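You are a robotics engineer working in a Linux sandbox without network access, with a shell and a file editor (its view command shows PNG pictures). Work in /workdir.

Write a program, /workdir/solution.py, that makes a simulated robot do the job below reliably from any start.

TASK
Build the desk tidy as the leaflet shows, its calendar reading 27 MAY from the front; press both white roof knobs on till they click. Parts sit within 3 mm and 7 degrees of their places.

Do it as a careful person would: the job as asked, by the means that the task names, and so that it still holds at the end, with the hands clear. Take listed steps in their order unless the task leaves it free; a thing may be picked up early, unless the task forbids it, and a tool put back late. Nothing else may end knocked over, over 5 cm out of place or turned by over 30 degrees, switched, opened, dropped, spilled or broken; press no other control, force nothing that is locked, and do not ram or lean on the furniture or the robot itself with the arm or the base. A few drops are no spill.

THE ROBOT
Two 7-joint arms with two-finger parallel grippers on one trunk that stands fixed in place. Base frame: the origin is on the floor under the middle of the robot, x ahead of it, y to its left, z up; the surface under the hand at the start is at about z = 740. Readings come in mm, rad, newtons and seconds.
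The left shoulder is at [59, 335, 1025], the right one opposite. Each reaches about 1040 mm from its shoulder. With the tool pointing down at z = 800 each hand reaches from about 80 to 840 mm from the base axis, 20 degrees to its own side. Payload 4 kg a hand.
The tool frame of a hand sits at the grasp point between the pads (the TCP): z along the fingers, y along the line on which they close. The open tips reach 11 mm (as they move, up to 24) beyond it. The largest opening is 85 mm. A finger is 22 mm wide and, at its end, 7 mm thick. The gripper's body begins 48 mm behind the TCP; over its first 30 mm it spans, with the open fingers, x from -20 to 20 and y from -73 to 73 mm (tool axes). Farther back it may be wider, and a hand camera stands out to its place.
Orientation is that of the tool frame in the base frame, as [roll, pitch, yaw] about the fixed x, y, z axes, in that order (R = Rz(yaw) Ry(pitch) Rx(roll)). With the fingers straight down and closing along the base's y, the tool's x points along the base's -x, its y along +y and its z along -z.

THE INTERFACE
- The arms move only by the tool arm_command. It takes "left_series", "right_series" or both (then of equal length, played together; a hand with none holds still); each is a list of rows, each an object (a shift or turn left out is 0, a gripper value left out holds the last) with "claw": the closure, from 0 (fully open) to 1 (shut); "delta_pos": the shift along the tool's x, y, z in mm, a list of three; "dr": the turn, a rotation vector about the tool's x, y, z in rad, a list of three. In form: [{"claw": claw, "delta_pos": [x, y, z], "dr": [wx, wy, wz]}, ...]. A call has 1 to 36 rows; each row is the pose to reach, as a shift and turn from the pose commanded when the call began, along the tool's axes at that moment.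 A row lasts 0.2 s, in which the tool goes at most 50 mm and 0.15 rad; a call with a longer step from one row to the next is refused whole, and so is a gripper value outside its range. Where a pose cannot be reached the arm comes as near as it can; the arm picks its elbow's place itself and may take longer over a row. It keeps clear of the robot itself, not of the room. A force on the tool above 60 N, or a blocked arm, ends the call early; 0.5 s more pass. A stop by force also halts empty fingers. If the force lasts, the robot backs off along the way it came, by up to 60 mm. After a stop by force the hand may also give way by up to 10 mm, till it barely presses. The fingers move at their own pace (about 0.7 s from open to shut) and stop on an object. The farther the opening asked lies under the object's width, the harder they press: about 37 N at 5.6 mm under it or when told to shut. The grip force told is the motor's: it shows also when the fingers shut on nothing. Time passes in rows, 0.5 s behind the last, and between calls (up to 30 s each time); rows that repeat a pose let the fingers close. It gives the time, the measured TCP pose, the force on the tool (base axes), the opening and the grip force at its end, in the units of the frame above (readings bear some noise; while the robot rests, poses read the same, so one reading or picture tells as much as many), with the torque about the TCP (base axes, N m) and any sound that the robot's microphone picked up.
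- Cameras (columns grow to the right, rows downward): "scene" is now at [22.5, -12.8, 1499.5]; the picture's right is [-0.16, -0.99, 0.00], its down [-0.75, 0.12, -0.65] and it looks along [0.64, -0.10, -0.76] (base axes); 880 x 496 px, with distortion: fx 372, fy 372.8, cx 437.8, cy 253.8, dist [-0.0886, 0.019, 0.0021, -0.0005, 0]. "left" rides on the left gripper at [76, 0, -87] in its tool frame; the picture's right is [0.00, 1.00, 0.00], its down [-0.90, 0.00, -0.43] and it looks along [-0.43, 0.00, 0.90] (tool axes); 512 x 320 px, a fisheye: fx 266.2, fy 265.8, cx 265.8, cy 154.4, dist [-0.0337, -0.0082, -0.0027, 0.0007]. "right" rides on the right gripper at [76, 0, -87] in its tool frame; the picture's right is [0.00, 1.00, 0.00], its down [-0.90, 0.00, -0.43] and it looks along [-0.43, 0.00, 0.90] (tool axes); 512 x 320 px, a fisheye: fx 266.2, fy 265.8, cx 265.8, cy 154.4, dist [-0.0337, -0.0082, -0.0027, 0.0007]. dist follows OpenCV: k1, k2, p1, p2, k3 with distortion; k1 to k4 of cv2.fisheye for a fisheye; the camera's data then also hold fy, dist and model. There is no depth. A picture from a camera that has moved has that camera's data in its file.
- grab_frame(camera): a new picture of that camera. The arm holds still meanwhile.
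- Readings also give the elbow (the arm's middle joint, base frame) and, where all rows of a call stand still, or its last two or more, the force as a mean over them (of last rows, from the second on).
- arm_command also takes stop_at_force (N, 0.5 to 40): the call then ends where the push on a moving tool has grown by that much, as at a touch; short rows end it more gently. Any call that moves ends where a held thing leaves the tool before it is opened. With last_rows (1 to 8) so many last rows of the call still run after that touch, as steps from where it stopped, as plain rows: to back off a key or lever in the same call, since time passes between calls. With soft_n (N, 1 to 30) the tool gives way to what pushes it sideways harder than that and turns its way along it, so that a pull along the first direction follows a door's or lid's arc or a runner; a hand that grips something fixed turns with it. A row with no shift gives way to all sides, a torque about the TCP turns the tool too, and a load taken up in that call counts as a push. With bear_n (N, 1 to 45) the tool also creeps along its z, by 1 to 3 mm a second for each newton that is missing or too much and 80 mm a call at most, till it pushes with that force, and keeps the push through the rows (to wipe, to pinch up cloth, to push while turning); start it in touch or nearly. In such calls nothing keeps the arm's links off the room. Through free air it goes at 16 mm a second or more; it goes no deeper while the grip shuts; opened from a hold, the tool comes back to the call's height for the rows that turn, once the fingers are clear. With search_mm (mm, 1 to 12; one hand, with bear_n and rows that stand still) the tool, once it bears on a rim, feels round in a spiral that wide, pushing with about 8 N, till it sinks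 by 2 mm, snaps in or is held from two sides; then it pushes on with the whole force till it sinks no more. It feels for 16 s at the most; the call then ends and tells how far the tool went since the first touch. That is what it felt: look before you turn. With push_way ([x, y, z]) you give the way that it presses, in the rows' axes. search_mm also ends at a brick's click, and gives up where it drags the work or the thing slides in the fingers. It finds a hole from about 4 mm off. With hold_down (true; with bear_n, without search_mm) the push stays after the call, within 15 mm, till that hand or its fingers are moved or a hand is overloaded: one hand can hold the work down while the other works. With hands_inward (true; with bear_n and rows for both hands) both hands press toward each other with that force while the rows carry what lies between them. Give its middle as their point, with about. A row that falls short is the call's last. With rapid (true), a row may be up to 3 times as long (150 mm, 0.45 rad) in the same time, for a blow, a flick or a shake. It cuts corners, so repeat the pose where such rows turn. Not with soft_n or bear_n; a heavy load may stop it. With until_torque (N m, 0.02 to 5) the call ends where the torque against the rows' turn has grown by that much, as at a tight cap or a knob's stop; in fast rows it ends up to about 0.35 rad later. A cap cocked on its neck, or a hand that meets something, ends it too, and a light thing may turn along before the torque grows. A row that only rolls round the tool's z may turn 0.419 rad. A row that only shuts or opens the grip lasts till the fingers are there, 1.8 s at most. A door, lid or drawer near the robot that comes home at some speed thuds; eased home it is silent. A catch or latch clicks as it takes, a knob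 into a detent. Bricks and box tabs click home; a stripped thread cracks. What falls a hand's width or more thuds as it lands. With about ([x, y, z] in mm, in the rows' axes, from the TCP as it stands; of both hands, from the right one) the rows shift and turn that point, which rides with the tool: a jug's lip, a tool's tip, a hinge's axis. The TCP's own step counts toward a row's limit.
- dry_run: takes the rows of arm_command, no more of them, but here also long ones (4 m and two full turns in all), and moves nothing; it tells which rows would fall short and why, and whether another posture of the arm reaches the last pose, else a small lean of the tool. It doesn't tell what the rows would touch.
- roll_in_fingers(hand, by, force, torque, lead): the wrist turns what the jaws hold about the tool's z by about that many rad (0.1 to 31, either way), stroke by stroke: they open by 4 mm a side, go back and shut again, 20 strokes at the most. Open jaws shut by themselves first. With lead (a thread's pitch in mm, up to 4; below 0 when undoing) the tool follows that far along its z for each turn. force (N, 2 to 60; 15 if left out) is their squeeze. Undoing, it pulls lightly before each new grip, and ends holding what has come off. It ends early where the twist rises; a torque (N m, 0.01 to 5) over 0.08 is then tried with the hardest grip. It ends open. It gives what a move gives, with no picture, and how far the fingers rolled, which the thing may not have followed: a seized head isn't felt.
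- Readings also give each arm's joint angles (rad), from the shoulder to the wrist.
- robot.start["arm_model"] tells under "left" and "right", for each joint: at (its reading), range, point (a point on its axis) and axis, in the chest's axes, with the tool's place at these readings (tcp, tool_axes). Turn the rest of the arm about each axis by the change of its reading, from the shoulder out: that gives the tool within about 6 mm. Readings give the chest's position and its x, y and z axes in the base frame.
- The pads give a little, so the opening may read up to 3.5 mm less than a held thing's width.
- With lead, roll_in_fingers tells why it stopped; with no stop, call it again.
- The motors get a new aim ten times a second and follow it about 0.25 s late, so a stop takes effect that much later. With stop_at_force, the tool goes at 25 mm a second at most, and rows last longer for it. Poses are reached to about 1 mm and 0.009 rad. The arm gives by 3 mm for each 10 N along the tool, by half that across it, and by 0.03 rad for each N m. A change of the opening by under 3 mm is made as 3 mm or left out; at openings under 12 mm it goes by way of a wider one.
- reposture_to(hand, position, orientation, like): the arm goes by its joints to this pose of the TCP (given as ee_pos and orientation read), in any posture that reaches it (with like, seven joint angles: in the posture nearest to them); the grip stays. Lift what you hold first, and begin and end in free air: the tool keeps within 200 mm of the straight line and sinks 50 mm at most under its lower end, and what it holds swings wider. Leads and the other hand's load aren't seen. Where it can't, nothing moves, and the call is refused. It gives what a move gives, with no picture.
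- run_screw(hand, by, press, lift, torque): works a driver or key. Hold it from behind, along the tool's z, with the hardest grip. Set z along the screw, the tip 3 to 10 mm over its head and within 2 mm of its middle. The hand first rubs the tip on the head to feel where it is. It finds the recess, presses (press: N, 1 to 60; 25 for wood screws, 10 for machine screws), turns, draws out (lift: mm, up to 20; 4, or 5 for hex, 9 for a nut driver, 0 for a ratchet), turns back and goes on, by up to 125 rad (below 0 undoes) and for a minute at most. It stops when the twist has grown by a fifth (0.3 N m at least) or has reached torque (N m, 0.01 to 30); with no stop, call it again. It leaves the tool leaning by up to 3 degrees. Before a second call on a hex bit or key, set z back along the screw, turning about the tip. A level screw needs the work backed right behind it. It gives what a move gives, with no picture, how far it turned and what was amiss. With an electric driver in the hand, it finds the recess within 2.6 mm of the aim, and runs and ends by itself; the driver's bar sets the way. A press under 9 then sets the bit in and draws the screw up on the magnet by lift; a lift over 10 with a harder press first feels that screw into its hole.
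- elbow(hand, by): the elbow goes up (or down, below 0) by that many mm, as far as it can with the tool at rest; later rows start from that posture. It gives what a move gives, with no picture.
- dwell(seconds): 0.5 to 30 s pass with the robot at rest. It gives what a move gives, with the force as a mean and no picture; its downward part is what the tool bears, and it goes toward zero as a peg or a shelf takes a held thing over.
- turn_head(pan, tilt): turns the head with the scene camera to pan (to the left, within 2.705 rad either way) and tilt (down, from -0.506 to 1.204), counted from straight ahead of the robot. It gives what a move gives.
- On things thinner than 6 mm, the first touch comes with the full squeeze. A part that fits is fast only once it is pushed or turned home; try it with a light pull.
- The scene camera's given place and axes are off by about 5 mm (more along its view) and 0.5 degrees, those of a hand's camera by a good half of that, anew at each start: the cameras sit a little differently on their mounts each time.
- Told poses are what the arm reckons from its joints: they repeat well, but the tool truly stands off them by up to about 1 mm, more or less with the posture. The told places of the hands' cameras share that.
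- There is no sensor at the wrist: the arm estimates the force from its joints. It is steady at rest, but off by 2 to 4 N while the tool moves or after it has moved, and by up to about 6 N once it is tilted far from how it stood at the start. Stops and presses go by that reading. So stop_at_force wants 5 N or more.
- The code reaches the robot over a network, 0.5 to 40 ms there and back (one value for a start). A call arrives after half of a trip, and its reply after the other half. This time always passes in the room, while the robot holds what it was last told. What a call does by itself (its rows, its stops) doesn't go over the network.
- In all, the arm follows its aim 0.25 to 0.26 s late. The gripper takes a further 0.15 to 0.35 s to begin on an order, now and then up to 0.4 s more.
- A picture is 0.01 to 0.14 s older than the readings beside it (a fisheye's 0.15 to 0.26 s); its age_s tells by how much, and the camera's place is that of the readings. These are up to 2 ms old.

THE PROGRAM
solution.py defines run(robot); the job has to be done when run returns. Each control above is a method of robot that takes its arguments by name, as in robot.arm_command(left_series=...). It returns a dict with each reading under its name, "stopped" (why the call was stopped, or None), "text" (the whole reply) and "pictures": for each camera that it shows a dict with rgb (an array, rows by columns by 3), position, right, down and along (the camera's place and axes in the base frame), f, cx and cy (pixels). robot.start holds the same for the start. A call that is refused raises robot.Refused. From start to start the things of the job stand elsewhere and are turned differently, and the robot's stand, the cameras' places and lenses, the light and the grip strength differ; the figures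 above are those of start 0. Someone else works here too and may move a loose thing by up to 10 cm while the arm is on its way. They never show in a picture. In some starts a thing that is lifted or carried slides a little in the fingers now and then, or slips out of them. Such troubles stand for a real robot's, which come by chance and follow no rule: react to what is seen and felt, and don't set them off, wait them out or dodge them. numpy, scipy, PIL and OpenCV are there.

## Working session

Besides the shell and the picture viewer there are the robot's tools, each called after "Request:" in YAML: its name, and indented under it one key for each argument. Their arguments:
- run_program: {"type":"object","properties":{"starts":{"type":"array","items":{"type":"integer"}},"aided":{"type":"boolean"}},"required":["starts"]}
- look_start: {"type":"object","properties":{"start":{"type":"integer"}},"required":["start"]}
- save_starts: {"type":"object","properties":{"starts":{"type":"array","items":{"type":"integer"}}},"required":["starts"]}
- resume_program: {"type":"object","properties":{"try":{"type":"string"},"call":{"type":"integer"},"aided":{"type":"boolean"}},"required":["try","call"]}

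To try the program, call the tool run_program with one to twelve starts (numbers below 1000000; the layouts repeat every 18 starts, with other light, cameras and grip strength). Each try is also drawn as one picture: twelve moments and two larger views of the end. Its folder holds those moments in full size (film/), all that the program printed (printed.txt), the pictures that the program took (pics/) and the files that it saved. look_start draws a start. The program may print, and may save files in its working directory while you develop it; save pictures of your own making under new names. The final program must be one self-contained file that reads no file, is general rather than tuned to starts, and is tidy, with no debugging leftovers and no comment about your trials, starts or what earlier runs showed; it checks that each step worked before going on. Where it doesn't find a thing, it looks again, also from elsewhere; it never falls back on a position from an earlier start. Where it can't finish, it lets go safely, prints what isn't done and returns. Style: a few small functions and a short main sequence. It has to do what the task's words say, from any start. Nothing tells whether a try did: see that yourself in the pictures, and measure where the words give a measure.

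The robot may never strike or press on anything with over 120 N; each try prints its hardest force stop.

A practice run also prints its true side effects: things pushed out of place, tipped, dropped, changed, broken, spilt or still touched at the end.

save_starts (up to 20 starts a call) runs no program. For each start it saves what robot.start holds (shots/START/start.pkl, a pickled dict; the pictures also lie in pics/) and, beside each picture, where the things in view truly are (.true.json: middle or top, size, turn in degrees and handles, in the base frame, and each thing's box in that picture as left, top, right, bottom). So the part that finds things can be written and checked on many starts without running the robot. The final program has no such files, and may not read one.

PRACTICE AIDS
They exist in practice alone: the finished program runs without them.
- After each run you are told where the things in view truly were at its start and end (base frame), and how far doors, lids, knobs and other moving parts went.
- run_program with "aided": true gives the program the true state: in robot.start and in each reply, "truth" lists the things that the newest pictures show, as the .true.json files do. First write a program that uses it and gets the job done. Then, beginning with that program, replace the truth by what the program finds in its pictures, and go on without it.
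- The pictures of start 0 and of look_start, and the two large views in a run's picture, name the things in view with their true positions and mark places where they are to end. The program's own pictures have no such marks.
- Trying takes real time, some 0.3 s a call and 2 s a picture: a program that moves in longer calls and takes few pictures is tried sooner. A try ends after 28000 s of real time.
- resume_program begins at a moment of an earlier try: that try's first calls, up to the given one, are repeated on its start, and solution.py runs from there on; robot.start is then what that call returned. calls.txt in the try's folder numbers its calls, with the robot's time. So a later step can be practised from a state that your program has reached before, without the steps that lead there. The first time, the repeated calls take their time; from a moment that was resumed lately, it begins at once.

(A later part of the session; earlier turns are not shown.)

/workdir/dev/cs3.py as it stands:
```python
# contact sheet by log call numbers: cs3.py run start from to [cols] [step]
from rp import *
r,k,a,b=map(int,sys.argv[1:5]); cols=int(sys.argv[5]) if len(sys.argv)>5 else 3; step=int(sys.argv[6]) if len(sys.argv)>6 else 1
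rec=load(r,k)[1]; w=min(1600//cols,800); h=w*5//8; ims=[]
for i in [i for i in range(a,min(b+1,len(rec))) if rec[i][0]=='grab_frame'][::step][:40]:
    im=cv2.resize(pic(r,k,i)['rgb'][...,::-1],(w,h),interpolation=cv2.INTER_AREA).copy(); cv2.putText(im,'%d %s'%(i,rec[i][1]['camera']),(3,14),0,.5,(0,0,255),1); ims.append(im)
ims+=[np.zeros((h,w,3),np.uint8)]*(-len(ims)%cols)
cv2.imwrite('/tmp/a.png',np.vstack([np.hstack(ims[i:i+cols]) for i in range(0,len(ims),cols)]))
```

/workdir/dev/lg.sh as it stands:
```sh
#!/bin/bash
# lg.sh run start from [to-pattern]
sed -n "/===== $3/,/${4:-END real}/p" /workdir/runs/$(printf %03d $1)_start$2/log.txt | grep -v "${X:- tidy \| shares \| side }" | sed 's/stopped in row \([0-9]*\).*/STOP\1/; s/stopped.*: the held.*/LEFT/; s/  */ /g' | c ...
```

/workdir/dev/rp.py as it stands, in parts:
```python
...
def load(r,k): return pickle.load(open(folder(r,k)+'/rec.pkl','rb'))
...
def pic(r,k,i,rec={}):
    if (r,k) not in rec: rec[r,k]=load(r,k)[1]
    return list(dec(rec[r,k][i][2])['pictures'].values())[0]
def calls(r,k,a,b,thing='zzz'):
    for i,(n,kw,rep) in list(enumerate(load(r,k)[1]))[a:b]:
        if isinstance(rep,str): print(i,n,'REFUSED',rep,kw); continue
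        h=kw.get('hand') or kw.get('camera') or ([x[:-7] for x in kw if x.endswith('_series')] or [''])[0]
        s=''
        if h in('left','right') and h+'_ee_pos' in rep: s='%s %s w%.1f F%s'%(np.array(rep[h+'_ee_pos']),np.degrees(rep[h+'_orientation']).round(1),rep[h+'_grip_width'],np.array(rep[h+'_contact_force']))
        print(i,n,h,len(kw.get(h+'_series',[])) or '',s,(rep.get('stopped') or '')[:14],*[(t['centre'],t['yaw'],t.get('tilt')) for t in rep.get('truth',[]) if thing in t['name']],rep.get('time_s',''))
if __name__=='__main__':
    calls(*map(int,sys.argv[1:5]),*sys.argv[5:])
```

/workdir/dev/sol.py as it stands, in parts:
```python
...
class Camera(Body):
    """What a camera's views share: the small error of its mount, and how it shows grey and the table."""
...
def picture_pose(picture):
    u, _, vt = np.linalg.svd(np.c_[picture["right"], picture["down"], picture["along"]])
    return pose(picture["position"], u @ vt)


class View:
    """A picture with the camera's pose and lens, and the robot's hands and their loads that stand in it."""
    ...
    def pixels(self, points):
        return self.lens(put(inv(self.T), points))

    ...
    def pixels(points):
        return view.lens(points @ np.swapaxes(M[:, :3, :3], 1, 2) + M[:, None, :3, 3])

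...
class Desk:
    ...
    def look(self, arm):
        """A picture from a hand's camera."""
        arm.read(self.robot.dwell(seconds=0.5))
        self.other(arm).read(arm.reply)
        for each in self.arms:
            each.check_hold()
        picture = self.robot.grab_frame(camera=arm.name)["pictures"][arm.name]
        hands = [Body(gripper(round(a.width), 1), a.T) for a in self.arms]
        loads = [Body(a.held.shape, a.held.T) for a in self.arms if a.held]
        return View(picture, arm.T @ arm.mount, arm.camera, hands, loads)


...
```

```bash
cd /workdir/dev && cat > kz.py <<'EOF'
# zoomed crops round a point: kz.py run start x y z from to
from rp import *
import sol
def crops(r,k,p,a,b,half=22):
    start,rec=load(r,k); out=[]
    for i in range(a,b+1):
        if rec[i][0]=='grab_frame' and rec[i][1]['camera']!='scene':
            P=pic(r,k,i); v=sol.View(P,sol.picture_pose(P),sol.Camera()); uv=v.pixels(np.array([p],float))[0]
            im=cv2.getRectSubPix(P['rgb'],(2*half,2*half),tuple(map(float,uv)))[...,::-1]; im=cv2.resize(im,(220,220),interpolation=cv2.INTER_CUBIC).copy()
            d=v.eye-p; cv2.putText(im,'%d az%.0f el%.0f'%(i,np.degrees(np.arctan2(d[1],d[0])),np.degrees(np.arcsin(d[2]/np.linalg.norm(d)))),(3,14),0,.45,(0,0,255),1); out.append(im)
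    return out
if __name__=='__main__':
    rows=[crops(27,320,(530.3,-136.4,747.3),885,915),crops(27,318,(671,-80,748),1125,1145),crops(27,320,(350.5,201.8,747.3),1108,1132)]
    rows=[(r+[np.zeros((220,220,3),np.uint8)]*7)[:7] for r in rows]
    cv2.imwrite('/tmp/a.png',np.vstack([np.hstack(r) for r in rows]))
EOF
rm -f /tmp/a.png; python3 kz.py; grep -n "grip 16.70 16.[34]" ../runs/02[07]_start*/log.txt;  ./lg.sh 27 320 "right knob" | grep -v "held\|locate" | cut -c1-120 | grep -v "lower.* 1[0-9]\.[0-9]* \[" | head -50
```

```text
../runs/027_start318/log.txt:356:1148@1877 grip 16.70 16.40
../runs/027_start318/log.txt:481:1363@2122 grip 16.70 16.40
../runs/027_start320/log.txt:259:918@1496 grip 16.70 16.30
../runs/027_start320/log.txt:412:1225@1894 grip 16.70 16.30
../runs/027_start320/log.txt:536:1438@2132 grip 16.70 16.30
1157@1772 ===== right knob
1165@1785 settle right knob 0.80 0.78 0.72 [ 745.17 -358.03 753.3 ] [-0. 0. 1.]
1165@1785 hole 0.04 [ 0.39 -0.92 -0.07]
1165@1785 plan right knob right slack 0.00 w 16.70 final True tilts [0. 0.]
1168@1788 settle right knob 0.82 0.78 0.72 [ 745.14 -358.04 753.41] [0. 0. 1.]
1171@1792 grip 16.70 16.80
1173@1794 INJECT right knob [ 745.18 -358.07 788.91]
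1176@1797 MISHAP it slipped out of the fingers
1180@1802 blobs (1.17,755,-328) (0.71,857,-196) (0.60,938,-193)
1189@1824 settle right knob 0.67 0.45 0.76 [ 756.44 -328.87 747.37] [-0. 0. 1.]
1198@1848 hole 3.35 [-0.27 0.57 0.78]
1202@1858 rolled [1.4 1.5 3.6] None 6.50
1210@1865 settle right knob 0.79 0.72 0.76 [ 757.04 -311.7 747.31] [-0. -0. 1.]
1219@1881 hole 0.29 [ 0.44 -0.9 0.03]
1219@1881 plan right knob right slack 0.00 w 16.70 final True tilts [0. 0.]
1222@1888 settle right knob 0.62 0.30 0.77 [ 757.03 -311.75 747.32] [-0. -0. 1.]
1225@1894 grip 16.70 16.30
1270@1944 lower (-0.70,1.21) 4.99 [0.1 2.2 1.7] STOP7
1274@1948 lower (-1.40,0.00) 4.96 [0.2 1.2 2.4] STOP5
1278@1952 lower (-0.70,-1.21) 5.41 [0.7 1.5 3.1] STOP5
1282@1957 lower (0.70,-1.21) 6.39 [0.5 2.8 1.5] STOP5
1328@2005 lower (-0.70,1.21) 5.27 [-2.8 2.8 2.5] STOP7
1332@2010 lower (-1.40,0.00) 5.51 [-1.3 2.9 1.4] STOP5
1336@2014 lower (-0.70,-1.21) 5.70 [-0.7 2.6 1.7] STOP5
1340@2018 lower (0.70,-1.21) 5.86 [-0.8 2.6 2.1] STOP5
1401@2081 MISHAP it does not go in
1421@2108 settle right knob 0.74 0.55 0.76 [349.11 206.3 747.3 ] [ 0. -0. 1.]
1432@2125 hole 0.12 [ 0.78 -0.6 -0.19]
1432@2125 plan right knob left slack 0.00 w 16.70 final True tilts [15. 15.]
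1435@2127 settle right knob 0.77 0.55 0.77 [349. 206.26 747.31] [-0. 0. 1.]
1438@2132 grip 16.70 16.30
1615@2314 MISHAP it does not go in
1634@2339 settle right knob 0.75 0.70 0.81 [ 416.61 -231.93 747.32] [-0. -0. 1.]
1643@2360 hole 1.24 [-0.67 -0.46 0.58]
1649@2378 rolled [0.9 1. 1.2] None 6.70
1657@2390 settle right knob 0.71 0.70 0.75 [ 403.94 -241.6 747.3 ] [ 0. -0. 1.]
1666@2408 hole 0.00 [ 0.71 0. -0.7 ]
1666@2408 plan right knob right slack 0.00 w 16.70 final True tilts [15. 15.]
1669@2414 settle right knob 0.81 0.70 0.77 [ 403.81 -241.57 747.29] [ 0. -0. 1.]
1672@2418 grip 16.70 16.80
1686@2435 lower (0,0) 1.78 [-4.3 1. 8.5] None
1687@2438 SOUND ['snap']
1687@2438 pressed [-1.79 1.55 -0.84] [-5.4 -0.6 4.3] STOP16
1690@2441 ===== flower
1698@2453 settle flower 0.87 0.85 0.68 [445.62 199.22 764.71] [0. 0.01 1. ]
1698@2453 plan flower left slack 0.00 w 6 final True tilts [15. 15.]
1703@2460 settle flower 0.84 0.81 0.60 [446.48 199.31 765.47] [0. 0. 1.]
1706@2464 grip 6 6.00
1726@2497 lower (0,0) 0.83 [0.2 0.8 4.7] None
1734@2504 SITS flower 0.86 [ 0.31 0.25 -0.67 -0.32 0.06 0.39]
```

View /tmp/a.png

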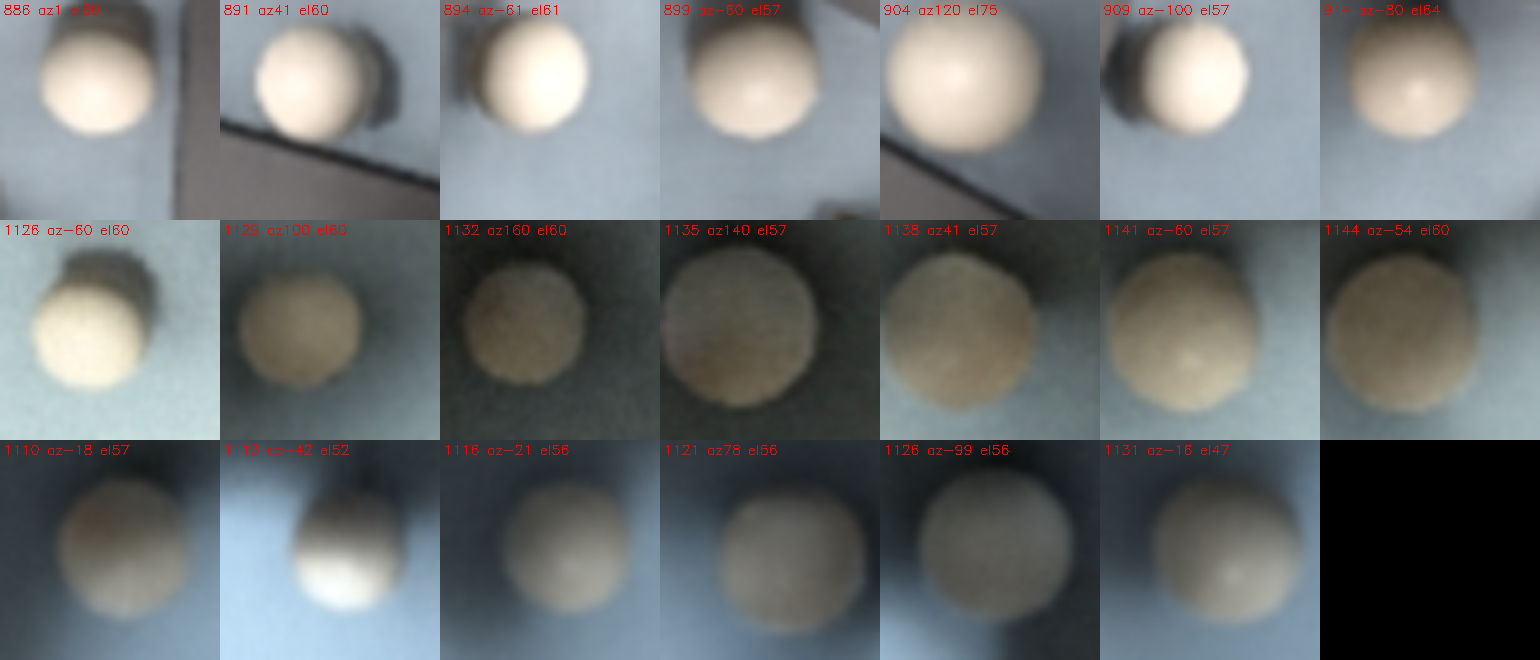

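```bash
cd /workdir/dev && python3 -c "
from rp import *
for k,i in (318,1063),(318,1148),(318,1363),(320,1135),(320,1225),(320,1438),(320,1672):
    print(k); calls(27,k,i-2,i+1,'knob')
" | cut -c1-220; ./lg.sh 27 318 "left knob" | grep -v "held\|locate" | cut -c1-120 | grep -v "lower.* 1[0-9]\.[0-9]* \[" | tail -22; grep -h "lower" ../runs/027_start318/log.txt | tail -75 | awk '{printf "%s ", $4}'
```

```text
318
1061 arm_command right 6 [ 930.8 -383.6  767.5] [179.9 -29.8   2.3] w33.1 F[-2.2 -0.1 -2.1]  1694.2
1062 arm_command right 1 [ 930.8 -383.7  768.5] [179.9 -29.8   2.3] w16.8 F[-2.5  0.2 -2.5]  1695.3
1063 arm_command right 3 [ 930.8 -383.9  779.7] [179.9 -29.8   2.3] w16.8 F[-1.9 -0.3 -1.3]  1696.4
318
1146 arm_command right 6 [670.7 -80.1 767. ] [179.9  -0.1 -53.6] w32.8 F[-1.9 -0.7  0.7]  1875.6
1147 arm_command right 1 [670.7 -80.1 767. ] [179.9  -0.1 -53.6] w16.4 F[-1.8 -0.6  0.8]  1876.9
1148 arm_command right 3 [671.4 -80.8 778.9] [179.9  -0.1 -53.6] w16.4 F[-3.1 -1.3 -1.6]  1878.0
318
1361 arm_command right 6 [ 476.  -233.4  767. ] [-179.8   -0.1  120.5] w32.8 F[-3.  -0.9 -1.1]  2120.9
1362 arm_command right 1 [ 476.  -233.4  766.9] [-179.8   -0.1  120.5] w16.4 F[-3.2 -1.2 -1.1]  2122.2
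1363 arm_command right 3 [ 475.6 -233.3  779. ] [-179.8   -0.1  120.5] w16.4 F[-2.  -0.8 -0.6]  2123.3
320
1133 arm_command left 6 [354.  200.6 767.1] [179.9  15.2 -15.5] w32.9 F[ 1.4 -0.5  1. ]  1744.6
1134 arm_command left 1 [353.4 200.9 767.7] [179.9  15.2 -15.5] w16.8 F[ 1.1 -0.8  0.3]  1745.7
1135 arm_command left 2 [353.5 200.8 780.2] [179.9  15.1 -15.5] w16.8 F[ 0.5  0.  -1.2]  1746.6
320
1223 arm_command right 6 [ 757.3 -311.4  768.9] [180.   -0.1  -0.6] w33.1 F[-4.   1.9  4.4]  1892.3
1224 arm_command right 1 [ 758.1 -311.4  770.2] [180.   -0.3  -0.6] w16.3 F[-1.7  1.6  6.5]  1893.8
1225 arm_command right 3 [ 756.8 -311.4  777.7] [-180.    -0.1   -0.6] w16.3 F[-2.6  1.6 -0.9]  1894.9
320
1436 arm_command left 6 [352.6 205.4 767.4] [179.9  15.1 -15.7] w32.9 F[1.4 0.1 0.7]  2131.0
1437 arm_command left 1 [352.6 205.4 767.4] [179.9  15.1 -15.7] w16.3 F[1.3 0.  0.9]  2132.1
1438 arm_command left 2 [352.3 205.3 780. ] [179.9  15.  -15.7] w16.3 F[ 1.5 -0.3 -1.7]  2133.0
320
1670 arm_command right 6 [ 406.4 -238.6  767.6] [180.   15.1  47. ] w33.1 F[-2.2  0.4  1.9]  2417.0
1671 arm_command right 1 [ 406.3 -238.7  767.6] [180.   15.1  47. ] w16.8 F[-2.1  0.4  1.9]  2418.3
1672 arm_command right 2 [ 406.  -238.8  779.1] [180.   15.1  47. ] w16.8 F[-3.1  0.6 -0.7]  2419.2
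 for _ in itertools.islice(looks_at(desk, arm, body, distance, 1.5), count):
 ~~~~~~~~~~~~~~~~^^^^^^^^^^^^^^^^^^^^^^^^^^^^^^^^^^^^^^^^^^^^^^^^^
 File "solution.py", line 1441, in looks_at
 desk.travel(arm, T, OPEN)
 ~~~~~~~~~~~^^^^^^^^^^^^^^
 File "solution.py", line 1197, in travel
 arm.jump(U)
 ~~~~~~~~^^^
 File "solution.py", line 2434, in _jump_drop
 return _jump(arm, T, q, splits)
 File "solution.py", line 1021, in jump
 self.read(self.robot.reposture_to(hand=self.name, position=T[:3, 3].tolist(),
 ~~~~~~~~~~~~~~~~~~~~~~~^^^^^^^^^^^^^^^^^^^^^^^^^^^^^^^^^^^^^^^^^^^^
 orientation=Rotation.from_matrix(T[:3, :3]).as_euler("xyz").tolist(),
 ^^^^^^^^^^^^^^^^^^^^^^^^^^^^^^^^^^^^^^^^^^^^^^^^^^^^^^^^^^^^^^^^^^^^^
 like=(q * self.signs).tolist()))
 ^^^^^^^^^^^^^^^^^^^^^^^^^^^^^^^
 File "solution.py", line 2321, in call
 raise TimeoutError("dev cap")
TimeoutError: dev cap

1796@3008 END real 5039.99
38.76 -0.10 0.55 11.47 11.52 11.31 11.50 11.66 11.65 11.63 11.55 11.63 11.74 11.65 11.88 12.01 11.94 11.80 11.84 12.05 12.15 12.06 11.82 11.98 12.11 11.86 11.84 11.75 11.83 11.96 11.98 11.78 11.67 11.81 11.90 12.13 11.78 11.92 11.94 11.30 11.03 11.32 11.19 11.63 11.36 11.00 11.10 11.09 11.31 11.34 11.51 11.56 11.16 11.33 11.35 11.42 11.65 11.27 11.18 11.13 11.28 11.37 11.36 11.50 11.58 11.47 11.64 11.90 11.92 11.57 11.23 10.98 11.34 11.30 11.14 
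```

```bash
cd /workdir/dev && ./lg.sh 27 322 "drawer" | cut -c1-130 | head -48; echo; ./lg.sh 27 311 "flower" | cut -c1-120 | head -30; echo; ./lg.sh 27 323 "green bar" "blue bar" | cut -c1-130 | head -60
```

```text
540@953 ===== drawer
547@965 settle drawer 0.94 0.94 0.68 [ 677.18 -251.35 762.01] [-0. -0.01 1. ]
547@965 plan drawer right slack 0.00 w 63 final True tilts [14. 15.]
550@971 settle drawer 0.93 0.89 0.68 [ 677.22 -251.03 761.4 ] [ 0. -0. 1.]
553@978 grip 63 63.20
557@986 SOUND ['thud']
557@986 STOPPED reposture_to LEFT
557@986 MISHAP it slipped out of the fingers
561@990 blobs (1.14,603,-137) (0.40,363,225) (0.22,357,273)
564@994 locate 2.25
567@1001 locate 1.16
570@1014 locate 1.29
570@1014 settle drawer 0.84 0.77 0.67 [ 618.68 -138.3 768.21] [0.22 0.01 0.98]
570@1014 plan drawer right slack 0.00 w 63 final True tilts [20. 15.]
573@1025 settle drawer 0.84 0.79 0.68 [ 618.72 -138.43 768.27] [0.22 0. 0.97]
576@1031 grip 63 63.20
592@1056 held [0.46 0.84 0.84] 0.67 [ 0.55 -0.02 -0.69 0.01 -0.13 0.01]
594@1063 lower (0,0) 0.29 [-0.3 1. 5.1] None
602@1083 push [-0.35 0.35 -0.73] None
609@1088 SITS drawer 0.88 [-0.8 -0.52 1.04 0.39 -0.22 0.1 ]
609@1088 ===== shelf
617@1096 settle shelf 0.92 0.90 0.95 [ 477.65 -205.3 760.08] [-0. -0. 1.]
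617@1096 plan shelf right slack 0.00 w 5.90 final True tilts [0. 0.]
620@1100 settle shelf 0.88 0.75 0.95 [ 478.23 -205.2 760.37] [-0. -0. 1.]
623@1105 grip 5.90 6.10
627@1112 SOUND ['thud']
627@1112 STOPPED reposture_to LEFT
627@1112 MISHAP it slipped out of the fingers
631@1117 blobs (1.19,489,-152) (0.31,384,-2) (0.12,597,-224)
634@1119 locate 2.53
637@1126 locate 2.32
640@1138 locate 2.32
640@1138 settle shelf 0.84 0.82 0.86 [ 483.75 -148.06 759.2 ] [-0. -0. 1.]
640@1138 plan shelf right slack -30.00 w 5.90 final True tilts [0. 0.]
643@1156 settle shelf 0.77 0.61 0.89 [ 483.76 -148.53 759.36] [-0. 0. 1.]
646@1165 grip 5.90 6.10
663@1190 held [0.28 0.51 0.62] 0.92 [-3.88 -0.23 -0.87 -0.03 -0.38 -0.67]
668@1194 held [0.62 0.61 0.61] 0.91 [ 0. -0. -0. 0. -0. -0.]
670@1198 lower (0,0) 72.26 [-1.1 0.7 0.4] STOP13
674@1201 held [0.34 0.65 0.64] 0.91 [ 1.52 -0.47 -0.19 -0.12 -0.16 -2.41]
676@1204 lower (0,0) 71.09 [-0.5 1. 0.2] STOP6
680@1206 held [0.39 0.67 0.68] 0.91 [-0.57 -0.51 0.1 -0.07 -0.08 -5.55]
682@1210 lower (0.80,0.00) 71.65 [-1.1 0.2 0.2] STOP5
686@1212 held [0.49 0.68 0.67] 0.90 [-0.18 -1.79 0.02 0.06 -0.12 -5.39]
688@1216 lower (0.00,0.80) 69.71 [-0.6 0.8 0.2] STOP7
692@1218 held [0.32 0.66 0.67] 0.86 [-1.24 -0.18 0.13 0.06 -0. -8.01]
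694@1223 lower (-0.80,0.00) 45.15 [-1.1 1.5 2.1] STOP15
698@1226 held [0.23 0.38 0.46] 0.86 [ -1.79 -1.89 -0.12 0.1 0.01 -26.04]

923@1503 ===== flower
930@1514 settle flower 0.80 0.75 0.75 [624.79 118.38 767.52] [-0. -0.02 1. ]
930@1514 plan flower left slack 0.00 w 6 final True tilts [1. 0.]
933@1521 settle flower 0.84 0.81 0.75 [623.5 118.22 766.04] [0. 0.01 1. ]
936@1525 grip 6 6.00
940@1530 INJECT flower [543.67 37.58 893.94]
941@1531 SOUND ['thud']
943@1533 MISHAP it slipped out of the fingers
947@1538 blobs (0.63,503,123) (0.62,449,-71) (0.48,509,-83)
950@1541 locate 2.70
953@1548 locate 1.06
956@1559 locate 0.79
956@1559 settle flower 0.32 0.23 0.23 [513.46 55.87 795.65] [0.45 0.82 0.36]
959@1573 locate 0.86
959@1573 settle flower 0.21 0.17 0.12 [502.74 89.45 817.41] [ 0.66 -0.64 0.38]
964@1588 locate 1.57
967@1600 locate 1.37
971@1615 locate 1.27
971@1615 settle flower 0.24 0.19 0.20 [453.62 -88.78 826.42] [-0.77 0.53 -0.35]
974@1624 locate 1.26
974@1624 settle flower 0.24 0.14 0.23 [464.98 -78.62 824.7 ] [-0.76 -0.6 -0.26]
979@1635 locate 1.94
984@1642 locate 1.57
987@1652 locate 1.53
987@1652 settle flower 0.29 0.24 0.27 [522.39 -69.9 815.04] [ 0.41 0.77 -0.5 ]
990@1659 locate 1.53
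990@1659 settle flower 0.39 0.28 0.22 [519.09 -64.82 808.68] [ 0.48 -0.83 0.26]
994@1674 blobs (0.78,476,48) (0.77,485,-2) (0.74,524,30)
997@1678 locate 2.90
1001@1690 locate 2.02

596@1011 ===== green bar
603@1022 settle green bar 0.94 0.90 0.93 [574.53 109.46 745.98] [ 0. -0. 1.]
603@1022 plan green bar left slack 0.00 w 12 final True tilts [0. 0.]
606@1026 settle green bar 0.93 0.90 0.85 [574.53 109.35 746.01] [0. 0. 1.]
609@1030 grip 12 12.00
627@1057 held [0.65 0.65 0.64] 0.68 [ 0. 0. 0. 0. 0. -0.]
629@1065 lower (0,0) 0.54 [-1.4 -0.1 5.6] None
639@1085 push [ 0.29 3.13 -0.08] None
646@1091 SITS green bar 0.56 [ 0.15 -0.6 -4.95 0.25 -0.38 -0.69]
652@1096 settle green bar 1.00 1.00 0.66 [444.95 -0.22 790.04] [0. 0.01 1. ]
652@1096 MISHAP there is no way to grip it as it lies
658@1112 settle green bar 1.00 1.00 0.68 [445.1 -0.23 790.4 ] [-0. 0.03 1. ]
658@1112 MISHAP there is no way to grip it as it lies
664@1130 settle green bar 1.00 1.00 0.69 [445.39 -0.24 789.94] [-0.01 0.03 1. ]
664@1130 MISHAP there is no way to grip it as it lies
670@1147 settle green bar 1.00 1.00 0.69 [445.14 -0.23 790.51] [-0.01 0.04 1. ]
670@1147 MISHAP there is no way to grip it as it lies
676@1164 settle green bar 1.00 1.00 0.69 [445.88 -0.24 788.79] [-0.01 0.04 1. ]
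676@1164 MISHAP there is no way to grip it as it lies
682@1187 settle green bar 0.95 0.93 0.68 [445.27 -3.58 789.59] [-0.01 0.05 1. ]
682@1187 ===== blue bar
```

```bash
cd /workdir/dev && ./lg.sh 27 322 "shelf" | cut -c1-130 | sed -n 26,75p; python3 -c "
from rp import *
calls(27,322,643,672,'shelf')
" | cut -c1-160; rm -f /tmp/a.png; python3 cs3.py 27 322 640 700 4
```

```text
692@1218 held [0.32 0.66 0.67] 0.86 [-1.24 -0.18 0.13 0.06 -0. -8.01]
694@1223 lower (-0.80,0.00) 45.15 [-1.1 1.5 2.1] STOP15
698@1226 held [0.23 0.38 0.46] 0.86 [ -1.79 -1.89 -0.12 0.1 0.01 -26.04]
700@1231 lower (-0.00,-0.80) 42.55 [-2. 1.8 -0.6] STOP9
704@1233 held [0.29 0.41 0.54] 0.88 [ -3.01 -2.98 -0.01 0.1 0.03 -29.07]
705@1235 STOPPED arm_command STOP6
706@1236 lower (1.40,0.00) 49.72 [-1.4 2.9 1. ] STOP3
710@1239 held [0.39 0.53 0.71] 0.88 [ -1.12 3.3 -0.1 0.07 0.02 -13.37]
711@1240 STOPPED arm_command STOP3
712@1241 lower (0.70,1.21) 60.79 [-1.9 0.5 1.3] STOP3
716@1244 held [0.68 0.75 0.75] 0.86 [-0.14 -1.31 0.02 0.09 -0.04 0.52]
717@1245 STOPPED arm_command STOP3
718@1246 lower (-0.70,1.21) 68.44 [-1.6 2.2 0.2] STOP3
722@1249 held [0.59 0.64 0.61] 0.81 [-0.37 -0.82 -0.04 0.06 -0.01 0.84]
723@1250 STOPPED arm_command STOP3
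724@1251 lower (-1.40,0.00) 74.40 [-2.3 1. 1.6] STOP3
728@1254 held [0.36 0.63 0.63] 0.77 [-2.01 2.15 0.08 0.12 0.03 -0.13]
729@1255 STOPPED arm_command STOP3
730@1256 lower (-0.70,-1.21) 78.58 [-2.2 0.8 0.4] STOP4
734@1259 held [0.46 0.63 0.64] 0.81 [ 0.68 -2.72 0.06 0.03 -0.01 -0.94]
735@1260 STOPPED arm_command STOP3
736@1262 lower (0.70,-1.21) 85.57 [-2.6 2.8 0. ] STOP4
740@1264 held [0.52 0.67 0.66] 0.75 [ 0.27 1.68 -0.07 0.03 -0.06 1.03]
744@1273 MISHAP the right arm has no free way
745@1274 travel right 3 2.62 6.16
745@1274 MISHAP the right arm has no free way
746@1282 travel right 3 2.62 6.16
746@1282 MISHAP the right arm has no free way
747@1288 travel right 3 2.62 6.16
747@1288 MISHAP the right arm has no free way
748@1295 travel right 3 2.62 6.16
748@1295 MISHAP the right arm has no free way
749@1302 travel right 3 2.62 6.16
749@1302 MISHAP the right arm has no free way
750@1309 travel right 3 2.62 6.16
750@1309 MISHAP the right arm has no free way
751@1316 travel right 3 2.62 6.16
751@1316 MISHAP the right arm has no free way
752@1323 travel right 3 2.62 6.16
752@1323 MISHAP the right arm has no free way
753@1330 travel right 3 2.62 6.16
753@1330 MISHAP the right arm has no free way
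754@1336 travel right 3 2.62 6.16
754@1336 MISHAP the right arm has no free way
755@1342 travel right 3 2.62 6.16
755@1342 END real 2216.39
643 arm_command right 2 [ 491.9 -140.4  866.3] [179.8  -0.2 134.8] w35.3 F[-0.9  1.4 -0.2]  ([484.0, -148.0, 757.0], -16.0, 0) 1159.6
644 arm_command right 17 [ 491.7 -140.2  785.8] [179.8  -0.3 134.8] w35.3 F[-0.5  1.6  0. ]  ([484.0, -148.0, 757.0], -16.0, 0) 1163.6
645 arm_command right 1 [ 491.7 -142.7  785.8] [-179.9   -0.2  134.8] w6.1 F[-2.3 -1.7  1.2]  ([481.0, -149.0, 758.0], -45.0, 1) 1164.7
646 arm_command right 3 [ 491.6 -141.3  797.4] [-180.    -0.1  134.9] w6.1 F[-1.4 -0.4 -0.6]  ([481.0, -147.0, 769.0], -45.0, 1) 1165.8
647 arm_command right 5 [ 491.5 -140.6  885.7] [179.8  -0.3 134.8] w6.1 F[-0.2  1.6  0.7]  ([481.0, -146.0, 857.0], -45.0, 0) 1167.4
648 reposture_to right  [ 492.2 -140.8  910.9] [179.8  -0.2 134.7] w6.1 F[-1.8  0.3 -0.1]  ([482.0, -147.0, 882.0], -45.0, 0) 1168.5
649 reposture_to right  [468.6  23.7 935.7] [179.9   0.2  90.9] w6.1 F[-0.9 -0.1  0.5]  ([458.0, 27.0, 907.0], -89.0, 0) 1172.3
650 dwell     ([458.0, 27.0, 907.0], -89.0, 0) 1173.4
651 grab_frame right    ([458.0, 27.0, 907.0], -89.0, 0) 
652 arm_command right 2 [419.   23.3 945.8] [179.8   0.2  91. ] w6.1 F[0.7 0.9 0. ]  ([408.0, 27.0, 917.0], -89.0, 0) 1174.4
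653 dwell     ([408.0, 27.0, 917.0], -89.0, 0) 1175.4
654 grab_frame right    ([408.0, 27.0, 917.0], -89.0, 0) 
655 arm_command right 6 [469.9  22.4 918.4] [-180.     0.3   91.4] w6.1 F[-1.2  0.4  0.4]  ([459.0, 26.0, 889.0], -88.0, 0) 1177.5
656 reposture_to left  [ 210.4  409.9 1050.6] [179.9   0.2  -0.2] w84.8 F[-0.7 -0.7 -0.1]  ([459.0, 25.0, 889.0], -88.0, 0) 1180.9
657 reposture_to left  [ 260.1   91.8 1002.5] [-179.8   36.6  179.8] w84.8 F[-0.6 -0.5  0.5]  ([459.0, 25.0, 889.0], -88.0, 0) 1186.7
658 reposture_to left  [ 318.4   23.1 1002. ] [179.8  36.4 179.9] w84.8 F[-3.2 -1.2 -0.7]  ([459.0, 25.0, 889.0], -88.0, 0) 1188.0
659 dwell     ([459.0, 25.0, 889.0], -88.0, 0) 1189.0
660 grab_frame right    ([459.0, 25.0, 889.0], -88.0, 0) 
661 dwell     ([459.0, 25.0, 889.0], -88.0, 0) 1190.5
662 grab_frame left    ([459.0, 25.0, 889.0], -88.0, 0) 
663 arm_command right 1 [471.7  17.9 918.1] [-180.     0.2   90.9] w6.1 F[-0.3  2.1 -0.2]  ([461.0, 21.0, 889.0], -89.0, 0) 1191.5
664 dwell     ([461.0, 21.0, 889.0], -89.0, 0) 1192.5
665 grab_frame right    ([461.0, 21.0, 889.0], -89.0, 0) 
666 dwell     ([461.0, 21.0, 889.0], -89.0, 0) 1194.0
667 grab_frame left    ([461.0, 21.0, 889.0], -89.0, 0) 
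668 arm_command right 2 [471.5  18.5 920.3] [180.   -0.2  90.9] w6.1 F[-0.2  1.5 -1. ]  ([461.0, 22.0, 891.0], -89.0, 0) 1195.3
669 arm_command right 36 [472.   19.4 897.8] [179.9   0.   90.9] w6.1 F[-1.1  0.7  0.4] stopped in row ([461.0, 22.0, 869.0], -89.0, 3) 1198.5
670 dwell     ([461.0, 22.0, 869.0], -89.0, 3) 1199.5
671 grab_frame right    ([461.0, 22.0, 869.0], -89.0, 3) 
```

View /tmp/a.png

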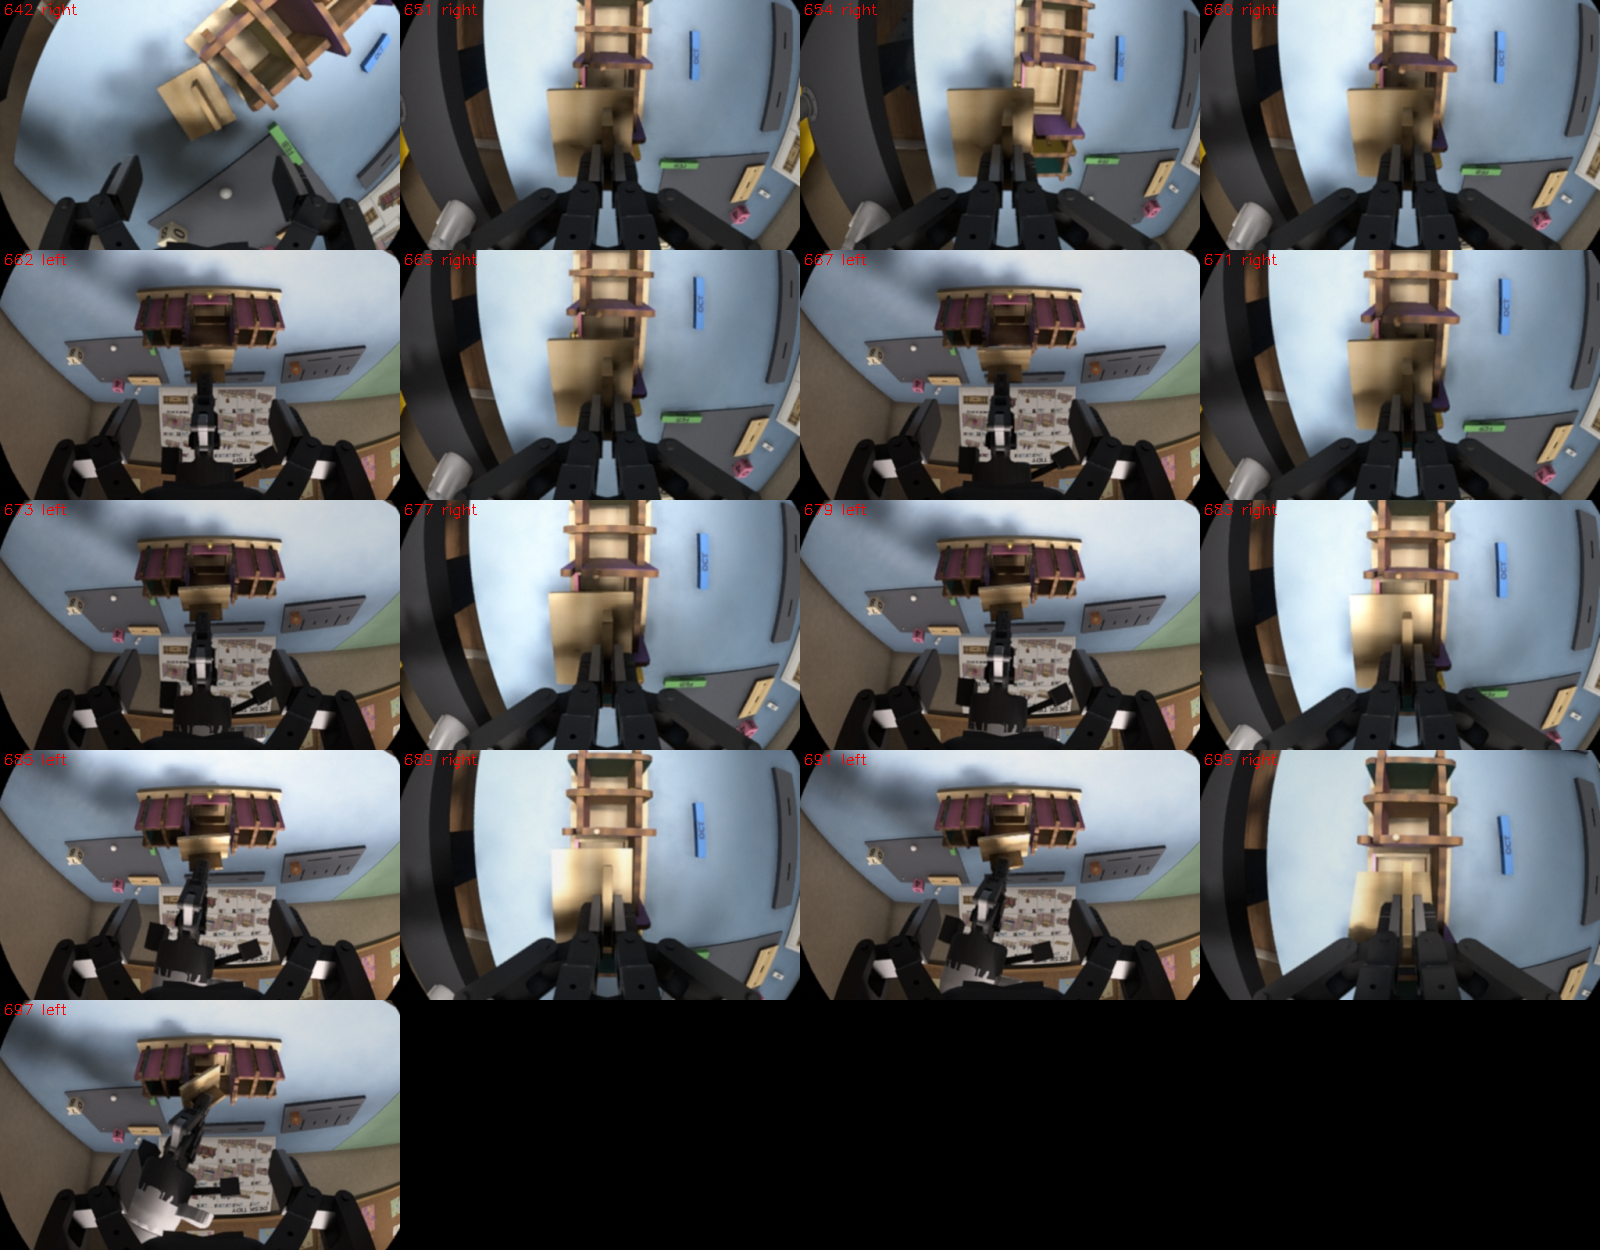

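```bash
cd /workdir/dev && rm -f /tmp/a.png; python3 - <<'EOF'
from rp import *
rec=load(27,311)[1]
ids=[i for i in range(943,1000) if rec[i][0]=='grab_frame'][:9]
ims=[cv2.resize(pic(27,311,i)['rgb'][...,::-1],(512,320)).copy() for i in ids]
for i,im in zip(ids,ims): cv2.putText(im,str(i),(3,14),0,.5,(0,0,255),1)
cv2.imwrite('/tmp/a.png',np.vstack([np.hstack(ims[i:i+3]) for i in (0,3,6)]))
rec=load(27,309)[1]
ids=[i for i in range(0,745) if rec[i][0]=='grab_frame' and rec[i][1]['camera']=='scene']; print(ids)
cv2.imwrite('/tmp/b.png',np.vstack([cv2.resize(pic(27,309,i)['rgb'][100:480,130:830,::-1],None,fx=1.6,fy=1.6,interpolation=cv2.INTER_CUBIC) for i in (ids[0],ids[-1])]))
EOF
```

```text
[3, 741]
```

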